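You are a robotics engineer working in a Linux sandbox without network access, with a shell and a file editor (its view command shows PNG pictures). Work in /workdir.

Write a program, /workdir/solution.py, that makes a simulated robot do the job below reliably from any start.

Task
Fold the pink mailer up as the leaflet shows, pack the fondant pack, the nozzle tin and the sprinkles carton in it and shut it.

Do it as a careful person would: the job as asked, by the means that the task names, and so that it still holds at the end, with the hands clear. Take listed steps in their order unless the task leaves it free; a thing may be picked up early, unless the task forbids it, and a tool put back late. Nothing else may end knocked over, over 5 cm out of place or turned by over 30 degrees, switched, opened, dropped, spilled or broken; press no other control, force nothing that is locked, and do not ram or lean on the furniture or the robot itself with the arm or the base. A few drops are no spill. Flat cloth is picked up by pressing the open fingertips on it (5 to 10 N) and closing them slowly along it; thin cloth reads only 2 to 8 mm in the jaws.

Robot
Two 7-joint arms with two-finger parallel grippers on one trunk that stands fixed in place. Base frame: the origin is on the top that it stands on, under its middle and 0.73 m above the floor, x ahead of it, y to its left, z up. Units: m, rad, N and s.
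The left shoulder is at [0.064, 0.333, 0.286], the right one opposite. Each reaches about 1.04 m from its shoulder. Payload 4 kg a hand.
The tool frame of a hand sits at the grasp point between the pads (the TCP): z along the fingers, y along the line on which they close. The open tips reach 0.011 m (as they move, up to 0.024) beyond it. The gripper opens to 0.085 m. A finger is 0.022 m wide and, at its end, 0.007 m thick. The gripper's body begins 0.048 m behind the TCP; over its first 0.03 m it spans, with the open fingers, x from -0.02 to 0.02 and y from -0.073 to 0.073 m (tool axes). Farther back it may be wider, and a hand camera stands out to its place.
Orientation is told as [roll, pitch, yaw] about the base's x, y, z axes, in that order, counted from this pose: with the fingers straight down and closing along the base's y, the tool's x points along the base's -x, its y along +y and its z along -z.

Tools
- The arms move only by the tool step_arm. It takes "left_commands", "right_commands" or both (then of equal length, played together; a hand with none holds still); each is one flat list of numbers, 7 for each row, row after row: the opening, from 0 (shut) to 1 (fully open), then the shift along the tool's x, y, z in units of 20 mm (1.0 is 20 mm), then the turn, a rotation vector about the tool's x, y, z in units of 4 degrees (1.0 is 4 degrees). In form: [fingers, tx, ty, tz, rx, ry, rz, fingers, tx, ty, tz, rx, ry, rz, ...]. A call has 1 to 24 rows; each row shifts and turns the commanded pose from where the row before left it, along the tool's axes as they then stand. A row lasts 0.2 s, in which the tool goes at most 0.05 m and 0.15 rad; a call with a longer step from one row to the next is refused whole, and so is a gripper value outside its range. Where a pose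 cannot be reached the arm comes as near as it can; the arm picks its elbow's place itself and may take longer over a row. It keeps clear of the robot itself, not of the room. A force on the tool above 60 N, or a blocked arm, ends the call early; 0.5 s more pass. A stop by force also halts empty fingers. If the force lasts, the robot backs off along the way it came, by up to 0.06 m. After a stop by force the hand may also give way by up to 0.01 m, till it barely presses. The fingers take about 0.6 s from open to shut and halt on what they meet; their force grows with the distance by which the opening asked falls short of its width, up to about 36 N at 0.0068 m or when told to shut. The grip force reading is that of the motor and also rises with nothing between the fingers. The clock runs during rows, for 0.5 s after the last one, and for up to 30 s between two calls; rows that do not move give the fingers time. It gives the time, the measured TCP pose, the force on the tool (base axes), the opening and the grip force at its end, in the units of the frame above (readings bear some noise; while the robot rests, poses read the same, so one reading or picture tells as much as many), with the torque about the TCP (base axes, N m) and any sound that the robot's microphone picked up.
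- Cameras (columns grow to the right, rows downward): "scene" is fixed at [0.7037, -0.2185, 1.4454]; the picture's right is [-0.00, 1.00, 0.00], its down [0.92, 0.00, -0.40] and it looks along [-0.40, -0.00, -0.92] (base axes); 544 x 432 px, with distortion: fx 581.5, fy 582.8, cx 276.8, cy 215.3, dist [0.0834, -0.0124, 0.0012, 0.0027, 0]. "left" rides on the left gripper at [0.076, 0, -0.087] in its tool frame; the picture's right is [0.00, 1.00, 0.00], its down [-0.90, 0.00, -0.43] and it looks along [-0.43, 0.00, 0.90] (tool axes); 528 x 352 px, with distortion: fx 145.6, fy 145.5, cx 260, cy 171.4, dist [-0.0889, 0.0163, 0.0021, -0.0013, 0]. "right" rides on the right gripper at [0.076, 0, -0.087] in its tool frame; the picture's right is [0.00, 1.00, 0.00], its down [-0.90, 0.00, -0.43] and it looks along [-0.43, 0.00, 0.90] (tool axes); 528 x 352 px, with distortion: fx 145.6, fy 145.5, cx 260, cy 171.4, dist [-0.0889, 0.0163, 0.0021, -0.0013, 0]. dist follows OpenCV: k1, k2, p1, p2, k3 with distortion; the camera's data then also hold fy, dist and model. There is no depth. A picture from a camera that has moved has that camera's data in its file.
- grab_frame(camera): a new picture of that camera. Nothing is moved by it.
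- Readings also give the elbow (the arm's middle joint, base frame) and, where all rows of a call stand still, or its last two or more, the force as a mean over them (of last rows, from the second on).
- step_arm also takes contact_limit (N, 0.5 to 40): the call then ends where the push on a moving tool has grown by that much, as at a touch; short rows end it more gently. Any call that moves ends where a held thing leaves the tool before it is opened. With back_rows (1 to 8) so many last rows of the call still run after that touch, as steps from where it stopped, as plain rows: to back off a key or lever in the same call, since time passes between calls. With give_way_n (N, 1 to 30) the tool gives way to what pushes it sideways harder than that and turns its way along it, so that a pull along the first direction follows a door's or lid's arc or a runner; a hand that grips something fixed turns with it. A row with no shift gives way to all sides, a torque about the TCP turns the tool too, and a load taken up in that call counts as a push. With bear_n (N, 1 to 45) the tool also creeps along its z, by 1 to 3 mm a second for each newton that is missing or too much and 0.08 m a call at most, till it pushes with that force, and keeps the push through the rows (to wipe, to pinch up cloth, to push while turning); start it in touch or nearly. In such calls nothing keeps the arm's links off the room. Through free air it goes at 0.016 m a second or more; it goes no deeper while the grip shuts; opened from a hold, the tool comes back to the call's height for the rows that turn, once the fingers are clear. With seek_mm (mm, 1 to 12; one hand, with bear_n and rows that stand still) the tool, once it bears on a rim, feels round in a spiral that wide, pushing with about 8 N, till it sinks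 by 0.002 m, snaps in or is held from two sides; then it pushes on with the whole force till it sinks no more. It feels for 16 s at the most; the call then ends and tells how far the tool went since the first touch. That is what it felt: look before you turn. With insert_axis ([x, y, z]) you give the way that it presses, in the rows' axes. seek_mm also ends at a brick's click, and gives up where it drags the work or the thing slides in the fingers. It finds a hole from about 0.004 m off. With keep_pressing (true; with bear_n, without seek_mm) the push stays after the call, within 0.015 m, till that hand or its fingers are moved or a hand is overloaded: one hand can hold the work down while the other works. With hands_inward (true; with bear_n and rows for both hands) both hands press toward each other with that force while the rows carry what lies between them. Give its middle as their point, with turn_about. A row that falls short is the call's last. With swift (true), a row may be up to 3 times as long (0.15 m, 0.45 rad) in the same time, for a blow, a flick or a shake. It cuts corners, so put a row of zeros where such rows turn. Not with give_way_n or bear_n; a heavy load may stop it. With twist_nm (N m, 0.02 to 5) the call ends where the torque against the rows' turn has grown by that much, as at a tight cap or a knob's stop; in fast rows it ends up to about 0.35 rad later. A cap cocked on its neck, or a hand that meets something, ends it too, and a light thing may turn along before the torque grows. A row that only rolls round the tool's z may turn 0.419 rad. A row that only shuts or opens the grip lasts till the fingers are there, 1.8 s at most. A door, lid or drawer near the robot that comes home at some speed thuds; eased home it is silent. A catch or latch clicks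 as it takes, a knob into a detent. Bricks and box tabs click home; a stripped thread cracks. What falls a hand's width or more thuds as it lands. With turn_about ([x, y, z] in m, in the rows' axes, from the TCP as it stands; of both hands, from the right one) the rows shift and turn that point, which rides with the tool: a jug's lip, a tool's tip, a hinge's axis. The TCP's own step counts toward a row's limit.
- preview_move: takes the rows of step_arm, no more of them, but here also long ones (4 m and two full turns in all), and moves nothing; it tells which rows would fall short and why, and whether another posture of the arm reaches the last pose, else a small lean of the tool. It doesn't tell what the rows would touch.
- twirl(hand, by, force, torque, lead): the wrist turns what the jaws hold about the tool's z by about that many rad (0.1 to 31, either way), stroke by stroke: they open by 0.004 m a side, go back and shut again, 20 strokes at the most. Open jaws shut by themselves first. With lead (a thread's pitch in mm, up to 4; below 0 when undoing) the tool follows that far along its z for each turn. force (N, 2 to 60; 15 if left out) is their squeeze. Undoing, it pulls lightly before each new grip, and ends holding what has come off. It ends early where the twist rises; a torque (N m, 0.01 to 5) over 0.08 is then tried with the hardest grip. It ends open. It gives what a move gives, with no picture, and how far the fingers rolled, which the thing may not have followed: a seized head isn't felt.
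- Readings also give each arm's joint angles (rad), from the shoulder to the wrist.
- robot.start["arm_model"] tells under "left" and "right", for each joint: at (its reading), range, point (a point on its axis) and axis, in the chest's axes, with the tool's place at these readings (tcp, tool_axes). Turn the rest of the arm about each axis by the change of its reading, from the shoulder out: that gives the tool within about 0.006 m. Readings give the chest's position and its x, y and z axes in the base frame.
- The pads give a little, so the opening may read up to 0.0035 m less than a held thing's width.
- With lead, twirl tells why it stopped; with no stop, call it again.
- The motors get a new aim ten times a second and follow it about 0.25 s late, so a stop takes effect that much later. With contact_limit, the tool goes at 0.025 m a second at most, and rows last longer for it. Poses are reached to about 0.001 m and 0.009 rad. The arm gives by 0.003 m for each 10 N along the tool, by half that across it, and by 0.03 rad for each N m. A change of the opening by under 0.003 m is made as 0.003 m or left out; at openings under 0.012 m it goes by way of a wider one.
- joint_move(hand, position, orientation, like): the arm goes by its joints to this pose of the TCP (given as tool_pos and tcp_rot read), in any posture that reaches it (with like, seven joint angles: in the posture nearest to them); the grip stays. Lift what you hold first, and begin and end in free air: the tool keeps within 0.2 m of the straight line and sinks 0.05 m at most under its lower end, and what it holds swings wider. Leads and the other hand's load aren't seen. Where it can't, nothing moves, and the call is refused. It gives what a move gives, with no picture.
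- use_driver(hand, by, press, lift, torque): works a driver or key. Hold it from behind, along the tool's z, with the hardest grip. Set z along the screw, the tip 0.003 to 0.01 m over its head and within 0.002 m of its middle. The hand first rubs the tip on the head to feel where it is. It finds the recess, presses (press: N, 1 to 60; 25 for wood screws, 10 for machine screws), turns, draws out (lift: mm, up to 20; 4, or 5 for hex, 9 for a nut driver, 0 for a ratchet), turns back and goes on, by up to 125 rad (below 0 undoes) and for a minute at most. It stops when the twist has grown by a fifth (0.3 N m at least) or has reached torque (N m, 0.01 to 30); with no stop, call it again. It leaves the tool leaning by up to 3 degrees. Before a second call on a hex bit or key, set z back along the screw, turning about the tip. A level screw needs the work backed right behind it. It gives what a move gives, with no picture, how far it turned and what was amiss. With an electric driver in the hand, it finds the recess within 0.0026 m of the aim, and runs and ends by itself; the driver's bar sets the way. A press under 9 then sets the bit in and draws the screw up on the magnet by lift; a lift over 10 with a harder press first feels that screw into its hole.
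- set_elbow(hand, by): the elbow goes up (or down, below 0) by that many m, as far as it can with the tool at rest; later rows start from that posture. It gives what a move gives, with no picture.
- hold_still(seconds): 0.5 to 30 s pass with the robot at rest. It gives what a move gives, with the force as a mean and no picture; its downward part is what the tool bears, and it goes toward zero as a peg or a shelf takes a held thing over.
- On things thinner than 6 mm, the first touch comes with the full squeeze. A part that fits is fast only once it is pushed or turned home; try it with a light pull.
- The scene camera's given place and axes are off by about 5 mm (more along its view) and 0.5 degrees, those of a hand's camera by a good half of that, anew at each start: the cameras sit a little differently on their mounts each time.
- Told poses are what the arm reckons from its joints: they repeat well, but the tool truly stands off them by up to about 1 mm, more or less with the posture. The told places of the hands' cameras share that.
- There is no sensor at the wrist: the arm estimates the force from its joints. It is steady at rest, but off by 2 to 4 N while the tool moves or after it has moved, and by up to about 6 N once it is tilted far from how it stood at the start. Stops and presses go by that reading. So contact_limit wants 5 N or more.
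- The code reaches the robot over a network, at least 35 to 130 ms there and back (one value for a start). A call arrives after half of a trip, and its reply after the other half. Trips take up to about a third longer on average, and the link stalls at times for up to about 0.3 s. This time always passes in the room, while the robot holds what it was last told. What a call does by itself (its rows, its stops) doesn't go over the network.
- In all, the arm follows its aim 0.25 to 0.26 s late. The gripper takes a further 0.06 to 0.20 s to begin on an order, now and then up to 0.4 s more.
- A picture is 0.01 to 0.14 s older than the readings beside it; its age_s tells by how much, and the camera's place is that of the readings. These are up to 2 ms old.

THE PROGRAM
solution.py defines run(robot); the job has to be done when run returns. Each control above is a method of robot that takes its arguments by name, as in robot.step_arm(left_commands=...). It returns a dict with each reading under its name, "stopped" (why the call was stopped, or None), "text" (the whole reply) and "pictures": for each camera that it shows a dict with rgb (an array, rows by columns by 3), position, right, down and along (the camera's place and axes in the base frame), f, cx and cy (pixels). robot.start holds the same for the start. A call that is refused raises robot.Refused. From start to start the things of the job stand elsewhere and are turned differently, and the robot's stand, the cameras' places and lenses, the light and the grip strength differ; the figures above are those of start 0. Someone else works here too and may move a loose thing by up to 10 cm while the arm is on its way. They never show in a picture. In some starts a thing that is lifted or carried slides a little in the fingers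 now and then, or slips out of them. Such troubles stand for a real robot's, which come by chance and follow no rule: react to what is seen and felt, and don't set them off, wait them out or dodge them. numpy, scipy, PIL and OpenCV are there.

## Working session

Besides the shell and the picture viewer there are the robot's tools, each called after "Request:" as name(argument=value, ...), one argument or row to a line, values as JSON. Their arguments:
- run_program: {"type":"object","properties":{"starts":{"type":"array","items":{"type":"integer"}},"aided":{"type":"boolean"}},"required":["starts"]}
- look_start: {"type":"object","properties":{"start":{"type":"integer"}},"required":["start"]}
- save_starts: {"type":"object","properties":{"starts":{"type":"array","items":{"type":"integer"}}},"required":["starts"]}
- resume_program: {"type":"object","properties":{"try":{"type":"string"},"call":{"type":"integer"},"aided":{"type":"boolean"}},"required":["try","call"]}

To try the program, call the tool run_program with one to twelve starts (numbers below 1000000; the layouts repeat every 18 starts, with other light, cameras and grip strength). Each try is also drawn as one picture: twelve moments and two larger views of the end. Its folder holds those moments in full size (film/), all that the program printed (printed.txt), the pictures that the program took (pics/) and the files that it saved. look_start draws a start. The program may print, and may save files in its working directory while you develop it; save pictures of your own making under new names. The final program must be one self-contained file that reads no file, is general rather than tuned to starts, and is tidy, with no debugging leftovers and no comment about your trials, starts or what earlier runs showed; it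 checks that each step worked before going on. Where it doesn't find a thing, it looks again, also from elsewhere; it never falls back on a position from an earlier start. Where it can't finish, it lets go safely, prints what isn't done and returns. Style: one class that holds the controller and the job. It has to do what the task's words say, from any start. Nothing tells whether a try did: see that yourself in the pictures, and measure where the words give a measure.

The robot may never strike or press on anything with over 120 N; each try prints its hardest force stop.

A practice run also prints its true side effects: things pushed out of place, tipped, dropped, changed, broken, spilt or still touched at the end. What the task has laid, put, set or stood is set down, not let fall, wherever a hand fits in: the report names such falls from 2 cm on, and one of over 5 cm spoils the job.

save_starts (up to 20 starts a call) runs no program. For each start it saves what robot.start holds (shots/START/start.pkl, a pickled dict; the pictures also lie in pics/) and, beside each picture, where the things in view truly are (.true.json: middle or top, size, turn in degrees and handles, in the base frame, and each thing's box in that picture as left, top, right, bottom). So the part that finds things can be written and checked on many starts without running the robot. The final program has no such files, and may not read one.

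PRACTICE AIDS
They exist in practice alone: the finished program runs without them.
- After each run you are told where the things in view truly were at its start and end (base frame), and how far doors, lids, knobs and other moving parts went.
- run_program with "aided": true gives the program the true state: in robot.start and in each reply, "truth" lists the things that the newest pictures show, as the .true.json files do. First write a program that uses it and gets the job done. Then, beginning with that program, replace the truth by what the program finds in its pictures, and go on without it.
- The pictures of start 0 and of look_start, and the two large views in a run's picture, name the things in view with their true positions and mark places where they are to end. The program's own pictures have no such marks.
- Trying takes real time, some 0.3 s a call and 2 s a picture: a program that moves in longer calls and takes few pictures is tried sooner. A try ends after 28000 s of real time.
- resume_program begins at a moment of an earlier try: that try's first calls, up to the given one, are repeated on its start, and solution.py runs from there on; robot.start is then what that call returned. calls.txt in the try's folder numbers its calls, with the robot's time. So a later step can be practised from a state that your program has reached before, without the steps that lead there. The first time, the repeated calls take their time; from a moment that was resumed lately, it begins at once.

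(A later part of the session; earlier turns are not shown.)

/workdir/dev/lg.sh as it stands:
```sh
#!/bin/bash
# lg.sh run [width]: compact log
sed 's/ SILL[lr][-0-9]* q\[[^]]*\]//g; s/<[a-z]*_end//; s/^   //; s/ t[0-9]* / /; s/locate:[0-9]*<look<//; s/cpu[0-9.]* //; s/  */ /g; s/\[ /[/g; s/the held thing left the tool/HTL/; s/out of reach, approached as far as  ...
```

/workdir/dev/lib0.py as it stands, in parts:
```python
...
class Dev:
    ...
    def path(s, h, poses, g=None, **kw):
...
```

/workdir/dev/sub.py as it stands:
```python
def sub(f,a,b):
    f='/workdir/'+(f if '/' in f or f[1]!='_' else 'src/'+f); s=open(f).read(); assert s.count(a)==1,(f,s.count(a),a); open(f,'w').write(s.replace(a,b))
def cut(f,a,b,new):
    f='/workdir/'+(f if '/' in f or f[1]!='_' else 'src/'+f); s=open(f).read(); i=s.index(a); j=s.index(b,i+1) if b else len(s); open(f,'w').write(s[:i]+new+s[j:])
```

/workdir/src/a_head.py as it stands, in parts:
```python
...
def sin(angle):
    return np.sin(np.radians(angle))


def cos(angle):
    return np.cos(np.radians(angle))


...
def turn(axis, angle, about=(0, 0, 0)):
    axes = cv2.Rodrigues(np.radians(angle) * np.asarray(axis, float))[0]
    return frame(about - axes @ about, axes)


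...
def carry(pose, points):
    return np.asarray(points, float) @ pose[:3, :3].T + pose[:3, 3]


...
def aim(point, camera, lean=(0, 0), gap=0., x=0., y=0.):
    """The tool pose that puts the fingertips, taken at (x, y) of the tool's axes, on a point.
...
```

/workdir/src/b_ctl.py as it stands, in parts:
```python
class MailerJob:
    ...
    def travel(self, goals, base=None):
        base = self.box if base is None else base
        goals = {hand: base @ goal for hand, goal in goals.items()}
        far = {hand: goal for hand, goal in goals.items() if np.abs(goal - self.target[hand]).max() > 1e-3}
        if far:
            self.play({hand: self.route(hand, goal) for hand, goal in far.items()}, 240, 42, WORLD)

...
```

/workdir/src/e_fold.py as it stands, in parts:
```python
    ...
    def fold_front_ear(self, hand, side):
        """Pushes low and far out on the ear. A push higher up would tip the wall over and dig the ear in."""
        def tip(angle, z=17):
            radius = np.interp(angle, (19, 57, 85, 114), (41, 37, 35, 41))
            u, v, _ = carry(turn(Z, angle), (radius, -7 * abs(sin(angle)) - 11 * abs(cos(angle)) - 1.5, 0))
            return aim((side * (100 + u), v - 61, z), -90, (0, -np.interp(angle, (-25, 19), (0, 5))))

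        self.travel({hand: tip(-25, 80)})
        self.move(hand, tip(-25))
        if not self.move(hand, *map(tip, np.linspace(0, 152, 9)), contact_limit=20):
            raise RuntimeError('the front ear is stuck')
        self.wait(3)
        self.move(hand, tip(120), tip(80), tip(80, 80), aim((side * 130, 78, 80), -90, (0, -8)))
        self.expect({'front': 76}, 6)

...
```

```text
truly, at the start (base frame, m): pink mailer middle [0.179, -0.123, 0.002], turned 102.0 degrees; fondant pack middle [0.156, -0.602, 0.012], turned 102.0 degrees; pink mailer inside top [0.175, -0.124, 0.003], turned 102.0 degrees; nozzle tin middle [0.275, 0.119, 0.011], turned 114.0 degrees; sprinkles carton middle [0.036, 0.175, 0.013], turned 50.0 degrees; pink mailer front wall middle [0.262, -0.105, 0.002], turned to 0.0 degrees (shut 90.0, open 0.0); pink mailer right front ear middle [0.234, 0.017, 0.002], turned to -0.0 degrees (shut 90.0, open 0.0)
truly, at the end (base frame, m): pink mailer left wall top middle [0.166, -0.191, 0.059], turned to 91.1 degrees (shut 90.0, open 0.0); pink mailer left outer wall middle [0.166, -0.194, 0.031], turned to 89.5 degrees (shut 90.0, open 0.0); pink mailer left lid wing middle [0.166, -0.183, 0.038], turned to 88.4 degrees (shut 90.0, open 0.0); pink mailer tuck flap middle [0.22, -0.091, 0.033], turned to 90.5 degrees (shut 90.0, open 0.0); pink mailer front wall middle [0.223, -0.091, 0.03], turned to 89.2 degrees (shut 90.0, open 0.0); pink mailer lid middle [0.166, -0.09, 0.059], turned to 89.1 degrees (shut 90.0, open 0.0); pink mailer right outer wall middle [0.167, 0.013, 0.031], turned to 89.7 degrees (shut 90.0, open 0.0); pink mailer right inner wall middle [0.167, 0.006, 0.032], turned to 101.1 degrees (shut 90.0, open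 0.0)
truly, parts that move: pink mailer front wall turns from 90 (shut) to 0 (open) degrees: 0 at the start, 0 to 143.1 on the way, 89.2 at the end; pink mailer right front ear turns from 90 (shut) to 0 (open) degrees: -0 at the start, -18.4 to 153.9 on the way, 89.5 at the end; pink mailer left inner wall turns from 90 (shut) to 0 (open) degrees: 0 at the start, -0.2 to 154.3 on the way, 88.1 at the end; pink mailer left front ear turns from 90 (shut) to 0 (open) degrees: -0 at the start, -18.4 to 150.6 on the way, 89.5 at the end; pink mailer left wall top turns from 90 (shut) to 0 (open) degrees: 0 at the start, -0.1 to 94.5 on the way, 91.1 at the end; pink mailer left outer wall turns from 90 (shut) to 0 (open) degrees: -0 at the start, -0.2 to 90.6 on the way, 89.5 at the end; pink mailer left back ear turns from 90 (shut) to 0 (open) degrees: 0 at the start, 0 to 152.4 on the way, 89.5 at the end; pink mailer right inner wall turns from 90 (shut) to 0 (open) degrees: 0 at the start, 0 to 154.5 on the way, 101.1 at the end
Trouble while creasing the ears and inner wall of an end: the front ear is stuck.
Trouble while creasing the ears and inner wall of an end: stopped in row 5 (right hand): the force on the tool passed its limit at 60 N (the readings are from after the stop); the commanded pose is now the measured one.
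The mailer is folded, packed and shut.
end 548 836.2

start 58: the program ran to its end; ended at 772 s after 493 calls; force stops 0; side effects: none; picture: runs/072_start58/film.png
truly, at the start (base frame, m): pink mailer middle [0.198, -0.138, 0.002], turned 90.0 degrees; fondant pack middle [0.22, -0.449, 0.012], turned -144.0 degrees; pink mailer inside top [0.194, -0.138, 0.003], turned 90.0 degrees; nozzle tin middle [0.185, 0.181, 0.011], turned -123.0 degrees; sprinkles carton middle [0.206, 0.336, 0.013], turned -178.0 degrees; pink mailer right front ear middle [0.282, -0.014, 0.002], turned to -0.0 degrees (shut 90.0, open 0.0); pink mailer right inner wall middle [0.197, 0.058, 0.002], turned to 0.0 degrees (shut 90.0, open 0.0); pink mailer right wall top middle [0.197, 0.026, 0.002], turned to 0.0 degrees (shut 90.0, open 0.0); pink mailer right outer wall middle [0.197, -0.006, 0.002], turned to -0.0 degrees (shut 90.0, open 0.0); pink mailer front wall middle [0.283, -0.138, 0.002], turned to 0.0 degrees (shut 90.0, open 0.0)
truly, at the end (base frame, m): pink mailer left wall top middle [0.165, -0.192, 0.059], turned to 91.6 degrees (shut 90.0, open 0.0); pink mailer left outer wall middle [0.165, -0.195, 0.031], turned to 89.5 degrees (shut 90.0, open 0.0); pink mailer left lid wing middle [0.166, -0.184, 0.038], turned to 88.2 degrees (shut 90.0, open 0.0); pink mailer tuck flap middle [0.221, -0.093, 0.034], turned to 90.8 degrees (shut 90.0, open 0.0); pink mailer front wall middle [0.224, -0.093, 0.03], turned to 89.1 degrees (shut 90.0, open 0.0); pink mailer lid middle [0.167, -0.092, 0.059], turned to 88.7 degrees (shut 90.0, open 0.0); pink mailer back wall middle [0.111, -0.09, 0.031], turned to 91.3 degrees (shut 90.0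, open 0.0); pink mailer right wall top middle [0.17, 0.008, 0.06], turned to 76.1 degrees (shut 90.0, open 0.0); pink mailer right outer wall middle [0.17, 0.012, 0.031], turned to 89.7 degrees (shut 90.0, open 0.0); pink mailer right inner wall middle [0.169, 0.005, 0.033], turned to 103.2 degrees (shut 90.0, open 0.0)
truly, parts that move: pink mailer right front ear turns from 90 (shut) to 0 (open) degrees: -0 at the start, -14.9 to 151.1 on the way, 89.5 at the end; pink mailer right inner wall turns from 90 (shut) to 0 (open) degrees: 0 at the start, 0 to 154.3 on the way, 103.2 at the end; pink mailer right wall top turns from 90 (shut) to 0 (open) degrees: 0 at the start, 0 to 81 on the way, 76.1 at the end; pink mailer right outer wall turns from 90 (shut) to 0 (open) degrees: -0 at the start, -0.1 to 90.5 on the way, 89.7 at the end; pink mailer front wall turns from 90 (shut) to 0 (open) degrees: 0 at the start, 0 to 142 on the way, 89.1 at the end; pink mailer left front ear turns from 90 (shut) to 0 (open) degrees: -0 at the start, -0.7 to 152.6 on the way, 89.5 at the end; pink mailer left inner wall turns from 90 (shut) to 0 (open) degrees: 0 at the start, -0.1 to 154.4 on the way, 87.5 at the end; pink mailer left wall top turns from 90 (shut) to 0 (open) degrees: 0 at the start, -0.1 to 94.6 on the way, 91.6 at the end
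Trouble while creasing the ears and inner wall of an end: the front ear is stuck.
The mailer is folded, packed and shut.
end 493 769.5

start 59: the program ran to its end; ended at 849 s after 566 calls; force stops 2, the hardest at 60 N; side effects: none; picture: runs/072_start59/film.png
truly, at the start (base frame, m): pink mailer middle [0.169, 0.113, 0.002], turned -80.0 degrees; fondant pack middle [0.0, 0.55, 0.012], turned -140.0 degrees; pink mailer inside top [0.173, 0.113, 0.003], turned -80.0 degrees; nozzle tin middle [0.107, -0.192, 0.011], turned 125.0 degrees; sprinkles carton middle [0.282, -0.186, 0.013], turned 33.0 degrees; leaflet middle [0.482, 0.548, 0.133], turned -92.0 degrees; pink mailer right lid wing middle [0.357, 0.031, 0.002], turned to 0.0 degrees (shut 90.0, open 0.0); pink mailer right back ear middle [0.274, 0.005, 0.002], turned to 0.0 degrees (shut 90.0, open 0.0); pink mailer lid middle [0.336, 0.143, 0.002], turned to -0.0 degrees (shut 90.0, open 0.0); pink mailer tuck flap middle [0.415, 0.157, 0.002], turned to -0.0 degrees (shut 90.0, open 0.0); pink mailer back wall middle [0.253, 0.128, 0.002], turned to -0.0 degrees (shut 90.0, open 0.0); pink mailer right outer wall middle [0.192, -0.018, 0.002], turned to -0.0 degrees (shut 90.0, open 0.0); pink mailer right wall top middle [0.198, -0.05, 0.002], turned to 0.0 degrees (shut 90.0, open 0.0); pink mailer right inner wall middle [0.204, -0.081, 0.002], turned to 0.0 degrees (shut 90.0, open 0.0); pink mailer left lid wing middle [0.316, 0.254, 0.002], turned to 0.0 degrees (shut 90.0, open 0.0); pink mailer left back ear middle [0.23, 0.25, 0.002], turned to 0.0 degrees (shut 90.0, open 0.0)
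truly, at the end (base frame, m): pink mailer left wall top middle [0.167, -0.19, 0.06], turned to 85.7 degrees (shut 90.0, open 0.0); leaflet middle [0.482, 0.548, 0.133], turned -92.0 degrees; pink mailer left outer wall middle [0.167, -0.193, 0.031], turned to 89.5 degrees (shut 90.0, open 0.0); pink mailer left lid wing middle [0.168, -0.182, 0.038], turned to 88.5 degrees (shut 90.0, open 0.0); pink mailer left inner wall middle [0.167, -0.186, 0.032], turned to 94.0 degrees (shut 90.0, open 0.0); pink mailer front wall middle [0.224, -0.09, 0.03], turned to 89.1 degrees (shut 90.0, open 0.0); pink mailer lid middle [0.167, -0.09, 0.059], turned to 89.2 degrees (shut 90.0, open 0.0); pink mailer back wall middle [0.112, -0.09, 0.031], turned to 91.3 degrees (shut 90.0, open 0.0); pink mailer right wall top middle [0.168, 0.01, 0.06], turned to 80.2 degrees (shut 90.0, open 0.0); pink mailer right outer wall middle [0.168, 0.014, 0.031], turned to 89.6 degrees (shut 90.0, open 0.0); pink mailer right lid wing middle [0.168, 0.003, 0.038], turned to 88.5 degrees (shut 90.0, open 0.0)
truly, parts that move: pink mailer right lid wing turns from 90 (shut) to 0 (open) degrees: 0 at the start, 0 to 94.6 on the way, 88.5 at the end; pink mailer right back ear turns from 90 (shut) to 0 (open) degrees: 0 at the start, 0 to 149.9 on the way, 89.5 at the end; pink mailer lid turns from 90 (shut) to 0 (open) degrees: -0 at the start, -0.2 to 89.2 on the way, 89.2 at the end; pink mailer tuck flap turns from 90 (shut) to 0 (open) degrees: -0 at the start, -0 to 114.6 on the way, 90.4 at the end; pink mailer back wall turns from 90 (shut) to 0 (open) degrees: -0 at the start, -0 to 91.3 on the way, 91.3 at the end; pink mailer right outer wall turns from 90 (shut) to 0 (open) degrees: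 -0 at the start, -0.1 to 90.6 on the way, 89.6 at the end; pink mailer right wall top turns from 90 (shut) to 0 (open) degrees: 0 at the start, 0 to 84.1 on the way, 80.2 at the end; pink mailer right inner wall turns from 90 (shut) to 0 (open) degrees: 0 at the start, 0 to 154.4 on the way, 98.9 at the end
Trouble while folding the front wall: stopped in row 4 (left hand): the force on the tool passed its limit at 60 N (the readings are from after the stop); the commanded pose is now the measured one.
Trouble while creasing the ears and inner wall of an end: stopped in row 4 (right hand): the force on the tool passed its limit at 60 N (the readings are from after the stop); the commanded pose is now the measured one.
The mailer is folded, packed and shut.
end 566 845.5

start 61: the program ran to its end; ended at 824 s after 555 calls; force stops 0; side effects: none; picture: runs/072_start61/film.png
truly, at the start (base frame, m): pink mailer middle [0.271, -0.071, 0.002], turned 91.0 degrees; fondant pack middle [0.239, -0.417, 0.012], turned -7.0 degrees; pink mailer inside top [0.267, -0.071, 0.003], turned 91.0 degrees; nozzle tin middle [0.232, 0.281, 0.011], turned 65.0 degrees; sprinkles carton middle [0.003, 0.222, 0.013], turned -18.0 degrees; pink mailer right front ear middle [0.354, 0.055, 0.002], turned to -0.0 degrees (shut 90.0, open 0.0); pink mailer left front ear middle [0.356, -0.195, 0.002], turned to -0.0 degrees (shut 90.0, open 0.0); pink mailer right inner wall middle [0.269, 0.126, 0.002], turned to 0.0 degrees (shut 90.0, open 0.0); pink mailer right wall top middle [0.27, 0.094, 0.002], turned to 0.0 degrees (shut 90.0, open 0.0); pink mailer left inner wall middle [0.273, -0.267, 0.002], turned to 0.0 degrees (shut 90.0, open 0.0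); pink mailer right outer wall middle [0.27, 0.062, 0.002], turned to 0.0 degrees (shut 90.0, open 0.0); pink mailer left wall top middle [0.273, -0.235, 0.002], turned to 0.0 degrees (shut 90.0, open 0.0); pink mailer front wall middle [0.356, -0.07, 0.002], turned to -0.0 degrees (shut 90.0, open 0.0); pink mailer left outer wall middle [0.272, -0.203, 0.002], turned to -0.0 degrees (shut 90.0, open 0.0); pink mailer right back ear middle [0.186, 0.053, 0.002], turned to 0.0 degrees (shut 90.0, open 0.0); pink mailer left back ear middle [0.188, -0.196, 0.002], turned to 0.0 degrees (shut 90.0, open 0.0)
truly, at the end (base frame, m): pink mailer left wall top middle [0.165, -0.192, 0.06], turned to 86.8 degrees (shut 90.0, open 0.0); pink mailer left outer wall middle [0.165, -0.196, 0.031], turned to 89.5 degrees (shut 90.0, open 0.0); pink mailer front wall middle [0.223, -0.093, 0.03], turned to 89.1 degrees (shut 90.0, open 0.0); pink mailer lid middle [0.166, -0.092, 0.058], turned to 90.0 degrees (shut 90.0, open 0.0); pink mailer right wall top middle [0.167, 0.008, 0.06], turned to 80.1 degrees (shut 90.0, open 0.0); pink mailer right outer wall middle [0.167, 0.011, 0.031], turned to 89.6 degrees (shut 90.0, open 0.0); pink mailer right inner wall middle [0.167, 0.005, 0.032], turned to 99.5 degrees (shut 90.0, open 0.0)
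truly, parts that move: pink mailer right front ear turns from 90 (shut) to 0 (open) degrees: -0 at the start, -13.6 to 151.8 on the way, 89.5 at the end; pink mailer left front ear turns from 90 (shut) to 0 (open) degrees: -0 at the start, -0.7 to 152.1 on the way, 89.5 at the end; pink mailer right inner wall turns from 90 (shut) to 0 (open) degrees: 0 at the start, 0 to 154.3 on the way, 99.5 at the end; pink mailer right wall top turns from 90 (shut) to 0 (open) degrees: 0 at the start, 0 to 82.7 on the way, 80.1 at the end; pink mailer left inner wall turns from 90 (shut) to 0 (open) degrees: 0 at the start, -0.1 to 154.2 on the way, 92.4 at the end; pink mailer right outer wall turns from 90 (shut) to 0 (open) degrees: 0 at the start, -0.1 to 90.5 on the way, 89.6 at the end; pink mailer left wall top turns from 90 (shut) to 0 (open) degrees: 0 at the start, -0.1 to 87.4 on the way, 86.8 at the end; pink mailer front wall turns from 90 (shut) to 0 (open) degrees: -0 at the start, -0 to 141.3 on the way, 89.1 at the end
Trouble while moving the sprinkles carton aside: out of reach, approached as far as the arm can: row 14 (row 14: the arm would meet the robot's body; short by 0.019 m and 0.105 rad).
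Trouble while creasing the ears and inner wall of an end: the front ear is stuck.
Trouble while locking the first end: out of reach, approached as far as the arm can: row 9 (row 9: joint 4 at its end (1 is at the shoulder); short by 0.013 m and 0.035 rad).
Trouble while packing the fondant pack: the mailer cannot be made out.
The mailer is folded, packed and shut.
end 555 821.2

start 63: the program ran to its end; ended at 1497 s after 1024 calls; force stops 2, the hardest at 60 N; side effects: none; picture: runs/072_start63/film.png
truly, at the start (base frame, m): pink mailer middle [0.166, 0.118, 0.002], turned -104.0 degrees; fondant pack middle [0.042, 0.567, 0.012], turned 30.0 degrees; pink mailer inside top [0.17, 0.117, 0.003], turned -104.0 degrees; nozzle tin middle [0.009, -0.092, 0.011], turned -161.0 degrees; sprinkles carton middle [0.372, -0.106, 0.013], turned 168.0 degrees; leaflet middle [0.535, 0.447, 0.133], turned -91.0 degrees; pink mailer tuck flap middle [0.408, 0.057, 0.002], turned to -0.0 degrees (shut 90.0, open 0.0); pink mailer lid middle [0.331, 0.077, 0.002], turned to -0.0 degrees (shut 90.0, open 0.0); pink mailer right lid wing middle [0.304, -0.033, 0.002], turned to 0.0 degrees (shut 90.0, open 0.0); pink mailer left lid wing middle [0.359, 0.186, 0.002], turned to 0.0 degrees (shut 90.0, open 0.0); pink mailer back wall middle [0.249, 0.097, 0.002], turned to -0.0 degrees (shut 90.0, open 0.0); pink mailer right back ear middle [0.217, -0.023, 0.002], turned to 0.0 degrees (shut 90.0, open 0.0); pink mailer left back ear middle [0.279, 0.219, 0.002], turned to 0.0 degrees (shut 90.0, open 0.0); pink mailer left inner wall middle [0.214, 0.309, 0.002], turned to 0.0 degrees (shut 90.0, open 0.0); pink mailer right outer wall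 middle [0.134, -0.01, 0.002], turned to -0.0 degrees (shut 90.0, open 0.0); pink mailer left outer wall middle [0.199, 0.247, 0.002], turned to -0.0 degrees (shut 90.0, open 0.0)
truly, at the end (base frame, m): pink mailer middle [0.246, 0.0, 0.002], turned 90.0 degrees; fondant pack middle [0.246, -0.065, 0.015], turned 1.0 degrees; nozzle tin middle [0.245, 0.063, 0.014], turned -1.0 degrees; sprinkles carton middle [0.335, -0.28, 0.013], turned -150.0 degrees; leaflet middle [0.535, 0.447, 0.133], turned -91.0 degrees; pink mailer right lid wing middle [0.189, 0.113, 0.115], turned to 0.4 degrees (shut 90.0, open 0.0); pink mailer right wall top middle [0.247, 0.1, 0.06], turned to 80.6 degrees (shut 90.0, open 0.0); pink mailer left lid wing middle [0.188, -0.113, 0.115], turned to 0.4 degrees (shut 90.0, open 0.0); pink mailer left wall top middle [0.246, -0.101, 0.059], turned to 93.6 degrees (shut 90.0, open 0.0); pink mailer left outer wall middle [0.246, -0.104, 0.031], turned to 89.5 degrees (shut 90.0, open 0.0); pink mailer right inner wall middle [0.247, 0.096, 0.032], turned to 98.6 degrees (shut 90.0, open 0.0); pink mailer left inner wall middle [0.246, -0.097, 0.031], turned to 85.7 degrees (shut 90.0, open 0.0); pink mailer front wall middle [0.303, -0.001, 0.03], turned to 90.4 degrees (shut 90.0, open 0.0); pink mailer tuck flap middle [0.187, 0.0, 0.195], turned to 0.0 degrees (shut 90.0, open 0.0); pink mailer lid middle [0.189, 0.0, 0.114], turned to -0.2 degrees (shut 90.0, open 0.0); pink mailer back wall middle [0.19, 0.0, 0.031], turned to 89.4 degrees (shut 90.0, open 0.0)
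truly, parts that move: pink mailer tuck flap turns from 90 (shut) to 0 (open) degrees: -0 at the start, -0 to -0 on the way, 0 at the end; pink mailer lid turns from 90 (shut) to 0 (open) degrees: -0 at the start, -0.3 to 0.1 on the way, -0.2 at the end; pink mailer right lid wing turns from 90 (shut) to 0 (open) degrees: 0 at the start, 0 to 0.5 on the way, 0.4 at the end; pink mailer left lid wing turns from 90 (shut) to 0 (open) degrees: 0 at the start, 0 to 0.6 on the way, 0.4 at the end; pink mailer back wall turns from 90 (shut) to 0 (open) degrees: -0 at the start, -0 to 89.4 on the way, 89.4 at the end; pink mailer right back ear turns from 90 (shut) to 0 (open) degrees: 0 at the start, 0 to 149.4 on the way, 89.5 at the end; pink mailer left back ear turns from 90 (shut) to 0 (open) degrees: 0 at the start, 0 to 150 on the way, 89.5 at the end; pink mailer left inner wall turns from 90 (shut) to 0 (open) degrees: 0 at the start, 0 to 154.4 on the way, 85.7 at the end
Trouble while moving the sprinkles carton aside: the sprinkles carton is not where it was.
Trouble while folding the front wall: stopped in row 3 (right hand): the force on the tool passed its limit at 60 N (the readings are from after the stop); the commanded pose is now the measured one.
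Trouble while folding the front wall: stopped in row 6 (right hand): the force on the tool passed its limit at 60 N (the readings are from after the stop); the commanded pose is now the measured one.
Trouble while rolling a side wall in: stopped in row 5 (left hand): the arm was blocked (upper arm on something outside); the commanded pose is now the measured one.
Trouble while rolling a side wall in: stopped in row 5 (left hand): the arm was blocked (upper arm on something outside); the commanded pose is now the measured one.
Trouble while rolling a side wall in: the outer wall does not rise with the finger.
Trouble while packing the sprinkles carton: there is no way to pack the sprinkles carton.
Trouble while packing the sprinkles carton: there is no way to pack the sprinkles carton.
Trouble while packing the sprinkles carton: there is no way to pack the sprinkles carton.
Trouble while packing the sprinkles carton: there is no way to pack the sprinkles carton.
Trouble while packing the sprinkles carton: there is no way to pack the sprinkles carton.
Trouble while packing the sprinkles carton: there is no way to pack the sprinkles carton.
Trouble while packing the sprinkles carton: there is no way to pack the sprinkles carton.
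Stopped: packing the sprinkles carton keeps failing. Not done: packing the sprinkles carton; lowering the lid; tucking the lid in.
end 1024 1497.3

start 64: the program ran to its end; ended at 1004 s after 624 calls; force stops 0; side effects: none; picture: runs/072_start64/film.png
truly, at the start (base frame, m): pink mailer middle [0.195, 0.157, 0.002], turned -79.0 degrees; fondant pack middle [0.107, 0.545, 0.012], turned -101.0 degrees; pink mailer inside top [0.199, 0.158, 0.003], turned -79.0 degrees; nozzle tin middle [0.13, -0.185, 0.011], turned -176.0 degrees; sprinkles carton middle [0.07, -0.095, 0.013], turned 60.0 degrees; leaflet middle [0.482, 0.603, 0.133], turned -96.0 degrees; pink mailer right lid wing middle [0.383, 0.079, 0.002], turned to 0.0 degrees (shut 90.0, open 0.0); pink mailer right back ear middle [0.301, 0.051, 0.002], turned to 0.0 degrees (shut 90.0, open 0.0); pink mailer lid middle [0.361, 0.19, 0.002], turned to -0.0 degrees (shut 90.0, open 0.0); pink mailer back wall middle [0.279, 0.174, 0.002], turned to -0.0 degrees (shut 90.0, open 0.0); pink mailer tuck flap middle [0.44, 0.205, 0.002], turned to -0.0 degrees (shut 90.0, open 0.0); pink mailer right outer wall middle [0.22, 0.027, 0.002], turned to -0.0 degrees (shut 90.0, open 0.0); pink mailer right wall top middle [0.226, -0.005, 0.002], turned to 0.0 degrees (shut 90.0, open 0.0); pink mailer right inner wall middle [0.232, -0.036, 0.002], turned to 0.0 degrees (shut 90.0, open 0.0); pink mailer left lid wing middle [0.34, 0.301, 0.002], turned to 0.0 degrees (shut 90.0, open 0.0); pink mailer right front ear middle [0.136, 0.019, 0.002], turned to -0.0 degrees (shut 90.0, open 0.0)
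truly, at the end (base frame, m): pink mailer left wall top middle [0.169, -0.192, 0.059], turned to 92.7 degrees (shut 90.0, open 0.0); pink mailer left outer wall middle [0.169, -0.195, 0.031], turned to 89.5 degrees (shut 90.0, open 0.0); pink mailer left lid wing middle [0.169, -0.184, 0.036], turned to 88.4 degrees (shut 90.0, open 0.0); pink mailer left inner wall middle [0.169, -0.188, 0.031], turned to 87.1 degrees (shut 90.0, open 0.0); pink mailer front wall middle [0.23, -0.094, 0.03], turned to 89.7 degrees (shut 90.0, open 0.0); leaflet middle [0.482, 0.603, 0.133], turned -96.0 degrees; pink mailer lid middle [0.172, -0.092, 0.057], turned to 91.5 degrees (shut 90.0, open 0.0); pink mailer back wall middle [0.117, -0.089, 0.031], turned to 90.8 degrees (shut 90.0, open 0.0); pink mailer right wall top middle [0.177, 0.009, 0.06], turned to 83.6 degrees (shut 90.0, open 0.0); pink mailer right outer wall middle [0.177, 0.012, 0.031], turned to 89.6 degrees (shut 90.0, open 0.0); pink mailer right lid wing middle [0.176, 0.001, 0.036], turned to 88.5 degrees (shut 90.0, open 0.0)
truly, parts that move: pink mailer right lid wing turns from 90 (shut) to 0 (open) degrees: 0 at the start, -0.2 to 94.5 on the way, 88.5 at the end; pink mailer right back ear turns from 90 (shut) to 0 (open) degrees: 0 at the start, 0 to 149.1 on the way, 89.5 at the end; pink mailer lid turns from 90 (shut) to 0 (open) degrees: -0 at the start, -0.2 to 91.5 on the way, 91.5 at the end; pink mailer back wall turns from 90 (shut) to 0 (open) degrees: -0 at the start, -0 to 91.3 on the way, 90.8 at the end; pink mailer tuck flap turns from 90 (shut) to 0 (open) degrees: -0 at the start, -0 to 112.1 on the way, 88 at the end; pink mailer right outer wall turns from 90 (shut) to 0 (open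) degrees: -0 at the start, -0.1 to 90.5 on the way, 89.6 at the end; pink mailer right wall top turns from 90 (shut) to 0 (open) degrees: 0 at the start, 0 to 87.2 on the way, 83.6 at the end; pink mailer right inner wall turns from 90 (shut) to 0 (open) degrees: 0 at the start, 0 to 154.3 on the way, 95.4 at the end
Trouble while creasing the ears and inner wall of an end: the fold ('inner', 1) rests at -5 degrees.
Trouble while rolling a side wall in: stopped in row 3 (left hand): the arm was blocked (upper arm on something outside); the commanded pose is now the measured one.
Trouble while rolling a side wall in: stopped in row 3 (left hand): the arm was blocked (upper arm on something outside); the commanded pose is now the measured one.
Trouble while rolling a side wall in: stopped in row 3 (left hand): the arm was blocked (upper arm on something outside); the commanded pose is now the measured one.
Trouble while rolling a side wall in: stopped in row 3 (left hand): the arm was blocked (upper arm on something outside); the commanded pose is now the measured one.
Trouble while locking the first end: rolling a side wall in keeps failing.
The mailer is folded, packed and shut.
end 624 1001.0

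start 67: the program ran to its end; ended at 778 s after 525 calls; force stops 0; side effects: none; picture: runs/072_start67/film.png
truly, at the start (base frame, m): pink mailer middle [0.206, -0.144, 0.002], turned 60.0 degrees; fondant pack middle [0.23, -0.525, 0.012], turned -44.0 degrees; pink mailer inside top [0.202, -0.142, 0.003], turned 60.0 degrees; nozzle tin middle [0.278, 0.151, 0.011], turned -20.0 degrees; sprinkles carton middle [0.098, 0.193, 0.013], turned 162.0 degrees; pink mailer right front ear middle [0.341, -0.078, 0.002], turned to -0.0 degrees (shut 90.0, open 0.0); pink mailer right wall top middle [0.289, -0.002, 0.002], turned to 0.0 degrees (shut 90.0, open 0.0); pink mailer right outer wall middle [0.272, -0.03, 0.002], turned to -0.0 degrees (shut 90.0, open 0.0); pink mailer right inner wall middle [0.304, 0.026, 0.002], turned to 0.0 degrees (shut 90.0, open 0.0); pink mailer front wall middle [0.28, -0.187, 0.002], turned to 0.0 degrees (shut 90.0, open 0.0); pink mailer right back ear middle [0.196, 0.006, 0.002], turned to 0.0 degrees (shut 90.0, open 0.0); pink mailer left front ear middle [0.216, -0.294, 0.002], turned to -0.0 degrees (shut 90.0, open 0.0); pink mailer back wall middle [0.132, -0.101, 0.002], turned to -0.0 degrees (shut 90.0, open 0.0); pink mailer right lid wing middle [0.115, 0.039, 0.002], turned to 0.0 degrees (shut 90.0, open 0.0); pink mailer left outer wall middle [0.139, -0.259, 0.002], turned to -0.0 degrees (shut 90.0, open 0.0); pink mailer lid middle [0.059, -0.059, 0.002], turned to -0.0 degrees (shut 90.0, open 0.0)
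truly, at the end (base frame, m): pink mailer left wall top middle [0.163, -0.192, 0.06], turned to 90.6 degrees (shut 90.0, open 0.0); pink mailer left lid wing middle [0.164, -0.185, 0.039], turned to 88.4 degrees (shut 90.0, open 0.0); pink mailer left outer wall middle [0.163, -0.196, 0.031], turned to 89.5 degrees (shut 90.0, open 0.0); pink mailer front wall middle [0.222, -0.093, 0.03], turned to 89.1 degrees (shut 90.0, open 0.0); pink mailer lid middle [0.165, -0.092, 0.06], turned to 88.2 degrees (shut 90.0, open 0.0); pink mailer right outer wall middle [0.167, 0.011, 0.031], turned to 89.6 degrees (shut 90.0, open 0.0)
truly, parts that move: pink mailer right front ear turns from 90 (shut) to 0 (open) degrees: -0 at the start, -14.5 to 151.3 on the way, 89.5 at the end; pink mailer right wall top turns from 90 (shut) to 0 (open) degrees: 0 at the start, 0 to 84.3 on the way, 81.2 at the end; pink mailer right outer wall turns from 90 (shut) to 0 (open) degrees: -0 at the start, -0.1 to 90.5 on the way, 89.6 at the end; pink mailer right inner wall turns from 90 (shut) to 0 (open) degrees: 0 at the start, 0 to 154.4 on the way, 98.4 at the end; pink mailer front wall turns from 90 (shut) to 0 (open) degrees: 0 at the start, 0 to 141.8 on the way, 89.1 at the end; pink mailer right back ear turns from 90 (shut) to 0 (open) degrees: 0 at the start, 0 to 150 on the way, 89.5 at the end; pink mailer left front ear turns from 90 (shut) to 0 (open) degrees: -0 at the start, -14.5 to 152.8 on the way, 89.5 at the end; pink mailer back wall turns from 90 (shut) to 0 (open) degrees: -0 at the start, -0 to 91.3 on the way, 91.3 at the end
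Trouble while packing the fondant pack: the fondant pack is not where it was.
The mailer is folded, packed and shut.
end 525 775.0
```

```bash
cd /workdir
for r in 56 58 61 59 67; do echo == $r; dev/lg.sh 072_start$r 230 | grep -E "fold_front_ear|stuck|LOOK.*front=" | sed 's/|[LR] \[[^]]*\] g[67][0-9] F\[[^]]*\]//; s/<crease_side//; s/the tool met something//' | sed -n '/fold_front_ear/,$p' | head -9; done
```

```text
== 56
c131 travel:313<fold_front_ear |L [131 -91 79] g0 F[0 0 1]  
c132 fold_front_ear:1167 |L [131 -91 15] g0 F[-2 0 1]  
c133 fold_front_ear:1168 |L [115 -27 17] g0 F[1 0 2]  ["row 7 (left hand): the force on the tool changed by as much as was asked; the commanded pose now lies on the row's line, as far along as the tool 
TROUBLE Trouble while creasing the ears and inner wall of an end: the front ear is stuck.
 LOOK locate:1568<review lrs d0.5 m0.002 v41 at[296.7 -10.8 88.5] err[-0.3 0.2 0.2] front=77/79 frea+=52/0
c151 travel:313<fold_front_ear |L [131 -90 80] g0 F[0 1 0]  
c152 fold_front_ear:1167 |L [130 -90 16] g0 F[1 0 1]  
c153 fold_front_ear:1168 |L [71 -27 17] g0 F[1 1 1]  
c154 wait:268<fold_front_ear  
== 58
c96 travel:313<fold_front_ear |L [133 -93 77] g0 F[-3 1 0]  
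c97 fold_front_ear:1167 |L [133 -93 14] g0 F[0 2 0]  
c98 fold_front_ear:1168 |L [120 -30 16] g0 F[0 1 4]  ["row 7 (left hand): the force on the tool changed by as much as was asked; the commanded pose now lies on the row's line, as far along as the tool got
TROUBLE Trouble while creasing the ears and inner wall of an end: the front ear is stuck.
 LOOK locate:1568<review lrs d0.6 m0.001 v37 at[299.8 -21.2 90.2] err[-0.2 0.8 0.2] front=76/80 frea+=44/0
 LOOK approach lr d0.4 m0.001 v39 at[298.3 -22.2 90.2] err[-1.7 -0.2 0.2] front=76/77
 LOOK approach lr d0.2 m0.002 v41 at[298.5 -0.1 90. ] err[-0.5 -0.1 -0. ] front=80/81
c126 travel:313<fold_front_ear |L [131 -91 79] g0 F[1 3 0]  
c127 fold_front_ear:1167 |L [132 -91 16] g0 F[0 1 0]  
== 61
c126 travel:313<fold_front_ear  
c127 fold_front_ear:1167 |L [134 -90 14] g0 F[1 -1 0]  
c128 fold_front_ear:1168 |L [115 -27 18] g0 F[2 -2 0]  ["row 7 (left hand): the force on the tool changed by as much as was asked; the commanded pose now lies on the row's line, as far along as the tool
TROUBLE Trouble while creasing the ears and inner wall of an end: the front ear is stuck.
 LOOK locate:1568<review lrs d0.7 m0.006 v38 at[303.1 -9.7 91.2] err[0.1 0.3 0. ] front=73/75 frea+=62/0
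 LOOK approach lr d0.2 m0.002 v40 at[302.4 -10. 91.2] err[-0.6 0. 0. ] front=73/73
c147 travel:313<fold_front_ear |L [132 -92 80] g0 F[0 0 0]  
c148 fold_front_ear:1167 |L [132 -91 17] g0 F[1 0 0]  
c149 fold_front_ear:1168 |L [71 -29 17] g0 F[2 0 1]  
== 59
c165 travel:313<fold_front_ear |L [131 -92 81] g0 F[-1 0 2]  
c166 fold_front_ear:1167 |L [131 -91 17] g0 F[0 1 3]  
c167 fold_front_ear:1168 |L [70 -29 18] g0 F[-1 1 0]  
c168 wait:268<fold_front_ear |L [70 -29 18] g0 F[-1 2 0]  
c169 fold_front_ear:1171 |L [130 78 81] g0 F[2 1 3]  
 LOOK confirm lrs d0.1 m0.005 v54 at[299. -2. 89.8] err[-1. -1. -0.2] front=75/74 frea+=86/85
c203 travel:313<fold_front_ear  |R [-131 -91 80] g0 F[-1 0 0] 
c204 fold_front_ear:1167  |R [-131 -91 17] g0 F[0 -1 1] 
c205 fold_front_ear:1168  |R [-71 -29 17] g0 F[-3 0 1] 
== 67
c126 travel:313<fold_front_ear |L [131 -91 80] g0 F[1 1 1]  
c127 fold_front_ear:1167 |L [131 -91 17] g0 F[0 0 2]  
c128 fold_front_ear:1168 |L [71 -29 18] g0 F[2 0 1]  
c129 wait:268<fold_front_ear  
c130 fold_front_ear:1171 |L [131 78 81] g0 F[0 0 0]  
 LOOK confirm lrs d0.1 m0.005 v41 at[299.3 -0.2 89.8] err[-0.7 -0.2 -0.2] front=76/80 frea+=86/86
 LOOK confirm lrs d0.1 m0.004 v44 at[298.9 -0.9 90.2] err[-1.1 0.1 -0.3] front=76/77 baea+=85/87
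c163 travel:313<fold_front_ear  |R [-131 -92 80] g0 F[-1 -1 -2] 
c164 fold_front_ear:1167  |R [-131 -91 17] g0 F[1 0 -2] 
```

```bash
cd /workdir; python3 - <<'E'
import sys; sys.path.insert(0,'dev')
from sub import *
cut('e_fold.py','        """Pushes low and far out on the ear.','        self.travel({hand: tip(-25, 80)})','''        """Pushes low on the ear, fingertip first. A push higher up would tip the wall over and dig the ear in."""
        def tip(angle, z=17):
            u, v, _ = carry(turn(Z, angle), (38, -7 * abs(sin(angle)) - 11 * abs(cos(angle)) - 1.5, 0))
            lean = side * np.interp(angle, (0, 45, 114, 152), (0, 20, 20, 8)), -np.interp(angle, (-25, 19), (0, 5))
            return aim((side * (100 + u), v - 61, z), -90, lean)

''')
E
dev/lg.sh 072_start64 210 | sed -n '/STEP 5/,/STEP 6/p' | grep -v "grip:" | sed -n '8,44p'; grep -n "SILL" runs/072_start64/log.txt | head
```

```text
c239 travel:313<rest |L [303 -232 171] g36 F[-1 -1 1] 
c240 swing:273<rest 
c242 travel:313<approach |L [101 73 104] g33 F[0 -3 0] |R [-100 55 105] g34 F[0 0 0] 
 LOOK approach lr d0.3 m0.007 v74 at[315.4 -57.3 119.7] err[-0.6 0.7 -0.1] front=81/84 frea+=86/87 ri+=10/13 in+=88/89 frea-=86/88 baea-=86/88 ri-=9/7 in-=88/93
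c245 stroke:1209<raise_back |L [101 72 44] g33 F[0 -2 0] 
c247 stroke:1216<raise_back |L [100 55 46] g3 F[-1 -1 6] 
c248 stroke:1209<raise_back |R [-100 54 45] g34 F[1 1 0] 
c251 stroke:1215<raise_back |L [100 27 99] g34 F[-2 -1 0] 
c252 stroke:1216<raise_back |R [-100 43 42] g3 F[0 1 6] 
c253 stroke:1209<raise_back |L [100 42 45] g34 F[0 -1 0] |R [-100 42 42] g3 F[0 1 8] 
c256 stroke:1215<raise_back |L [101 42 44] g3 F[-1 -1 1] |R [-100 29 100] g34 F[0 0 1] 
c257 stroke:1216<raise_back |L [100 27 33] g3 F[-1 -1 5] 
 LOOK confirm lrs d0.3 m0.016 v77 at[312.4 -59.5 119.2] err[-0.6 -0.5 -0.2] back=65/65 frea+=86/85 baea+=90/90 frea-=86/85 ri-=9/9 in-=88/91
 GAUGE back 65
c261 stroke:1209<raise_back |R [-100 26 32] g34 F[0 0 1] 
c263 slide:1119<stroke |L [126 44 33] g3 F[-2 -2 6] |R [-46 145 32] g3 F[0 1 3] 
c265 stroke:1215<raise_back |L [100 -4 86] g34 F[-2 -1 1] 
c266 stroke:1216<raise_back |L [101 -3 86] g34 F[-1 -1 0] |R [-101 18 23] g3 F[0 4 23] 
c267 slide:1119<raise_back |R [-107 47 20] g3 F[-1 -6 18] 
c269 travel:313<approach |L [189 8 90] g0 F[-1 -1 -1] |R [-99 12 20] g3 F[-1 -5 17] 
 LOOK approach lr d0.3 m0.007 v79 at[193.2 -69.3 96.7] err[-0.8 0.7 -0.2] back=85/84 baea+=85/89 ri+=10/10 in+=88/88 frea-=76/84 baea-=82/89 ri-=9/11 in-=88/88
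c272 travel:313<approach |L [189 8 90] g0 F[0 -2 -1] |R [-106 18 20] g3 F[-2 -5 17] 
 LOOK approach lr d0.3 m0.010 v81 at[192.7 -69.4 96.8] err[-1.3 0.6 -0.7]
c275 raise_outer:1241 |L [189 5 17] g0 F[0 -1 0] ['the left upper arm leant on something, up to 21 N', 'row 3 (left hand): the arm was blocked (upper arm on something outside)']
TROUBLE Trouble while rolling a side wall in: stopped in row 3 (left hand): the arm was blocked (upper arm on something outside); the commanded pose is now the measured one.
c277 withdraw:339 |L [193 -1 63] g30 F[0 -1 -1] 
c278 travel:313 |L [194 -2 128] g30 F[0 -2 -1] 
c279 travel:313<rest |L [367 -218 171] g30 F[1 -1 -1] 
c280 swing:273<rest 
 GAUGE ou+ 0
 LOOK locate:1568<review lrs d0.3 m0.011 v84 at[192.2 -69.3 97.1] err[-1.8 0.7 -0.3] front=81/82 in+=89/89
 GAUGE ou+ 0
 LOOK locate:1568<review lrs d0.3 m0.011 v84 at[192.2 -69.3 97.1] err[-1.8 0.7 0.1]OLD
c285 travel:313<approach |L [189 9 89] g0 F[1 -1 0] 
 LOOK approach lr d0.3 m0.007 v86 at[192.2 -69.4 97.1] err[-1.8 0.6 -0.4]
c288 raise_outer:1241 |L [188 -6 33] g0 F[0 -1 0] |R [-106 18 21] g3 F[0 0 3] ['the left upper arm leant on something, up to 65 N', 'hardest press of base, trunk or arm so far: 63 N', 'row 3 (left hand): the ar
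TROUBLE Trouble while rolling a side wall in: stopped in row 3 (left hand): the arm was blocked (upper arm on something outside); the commanded pose is now the measured one.
```

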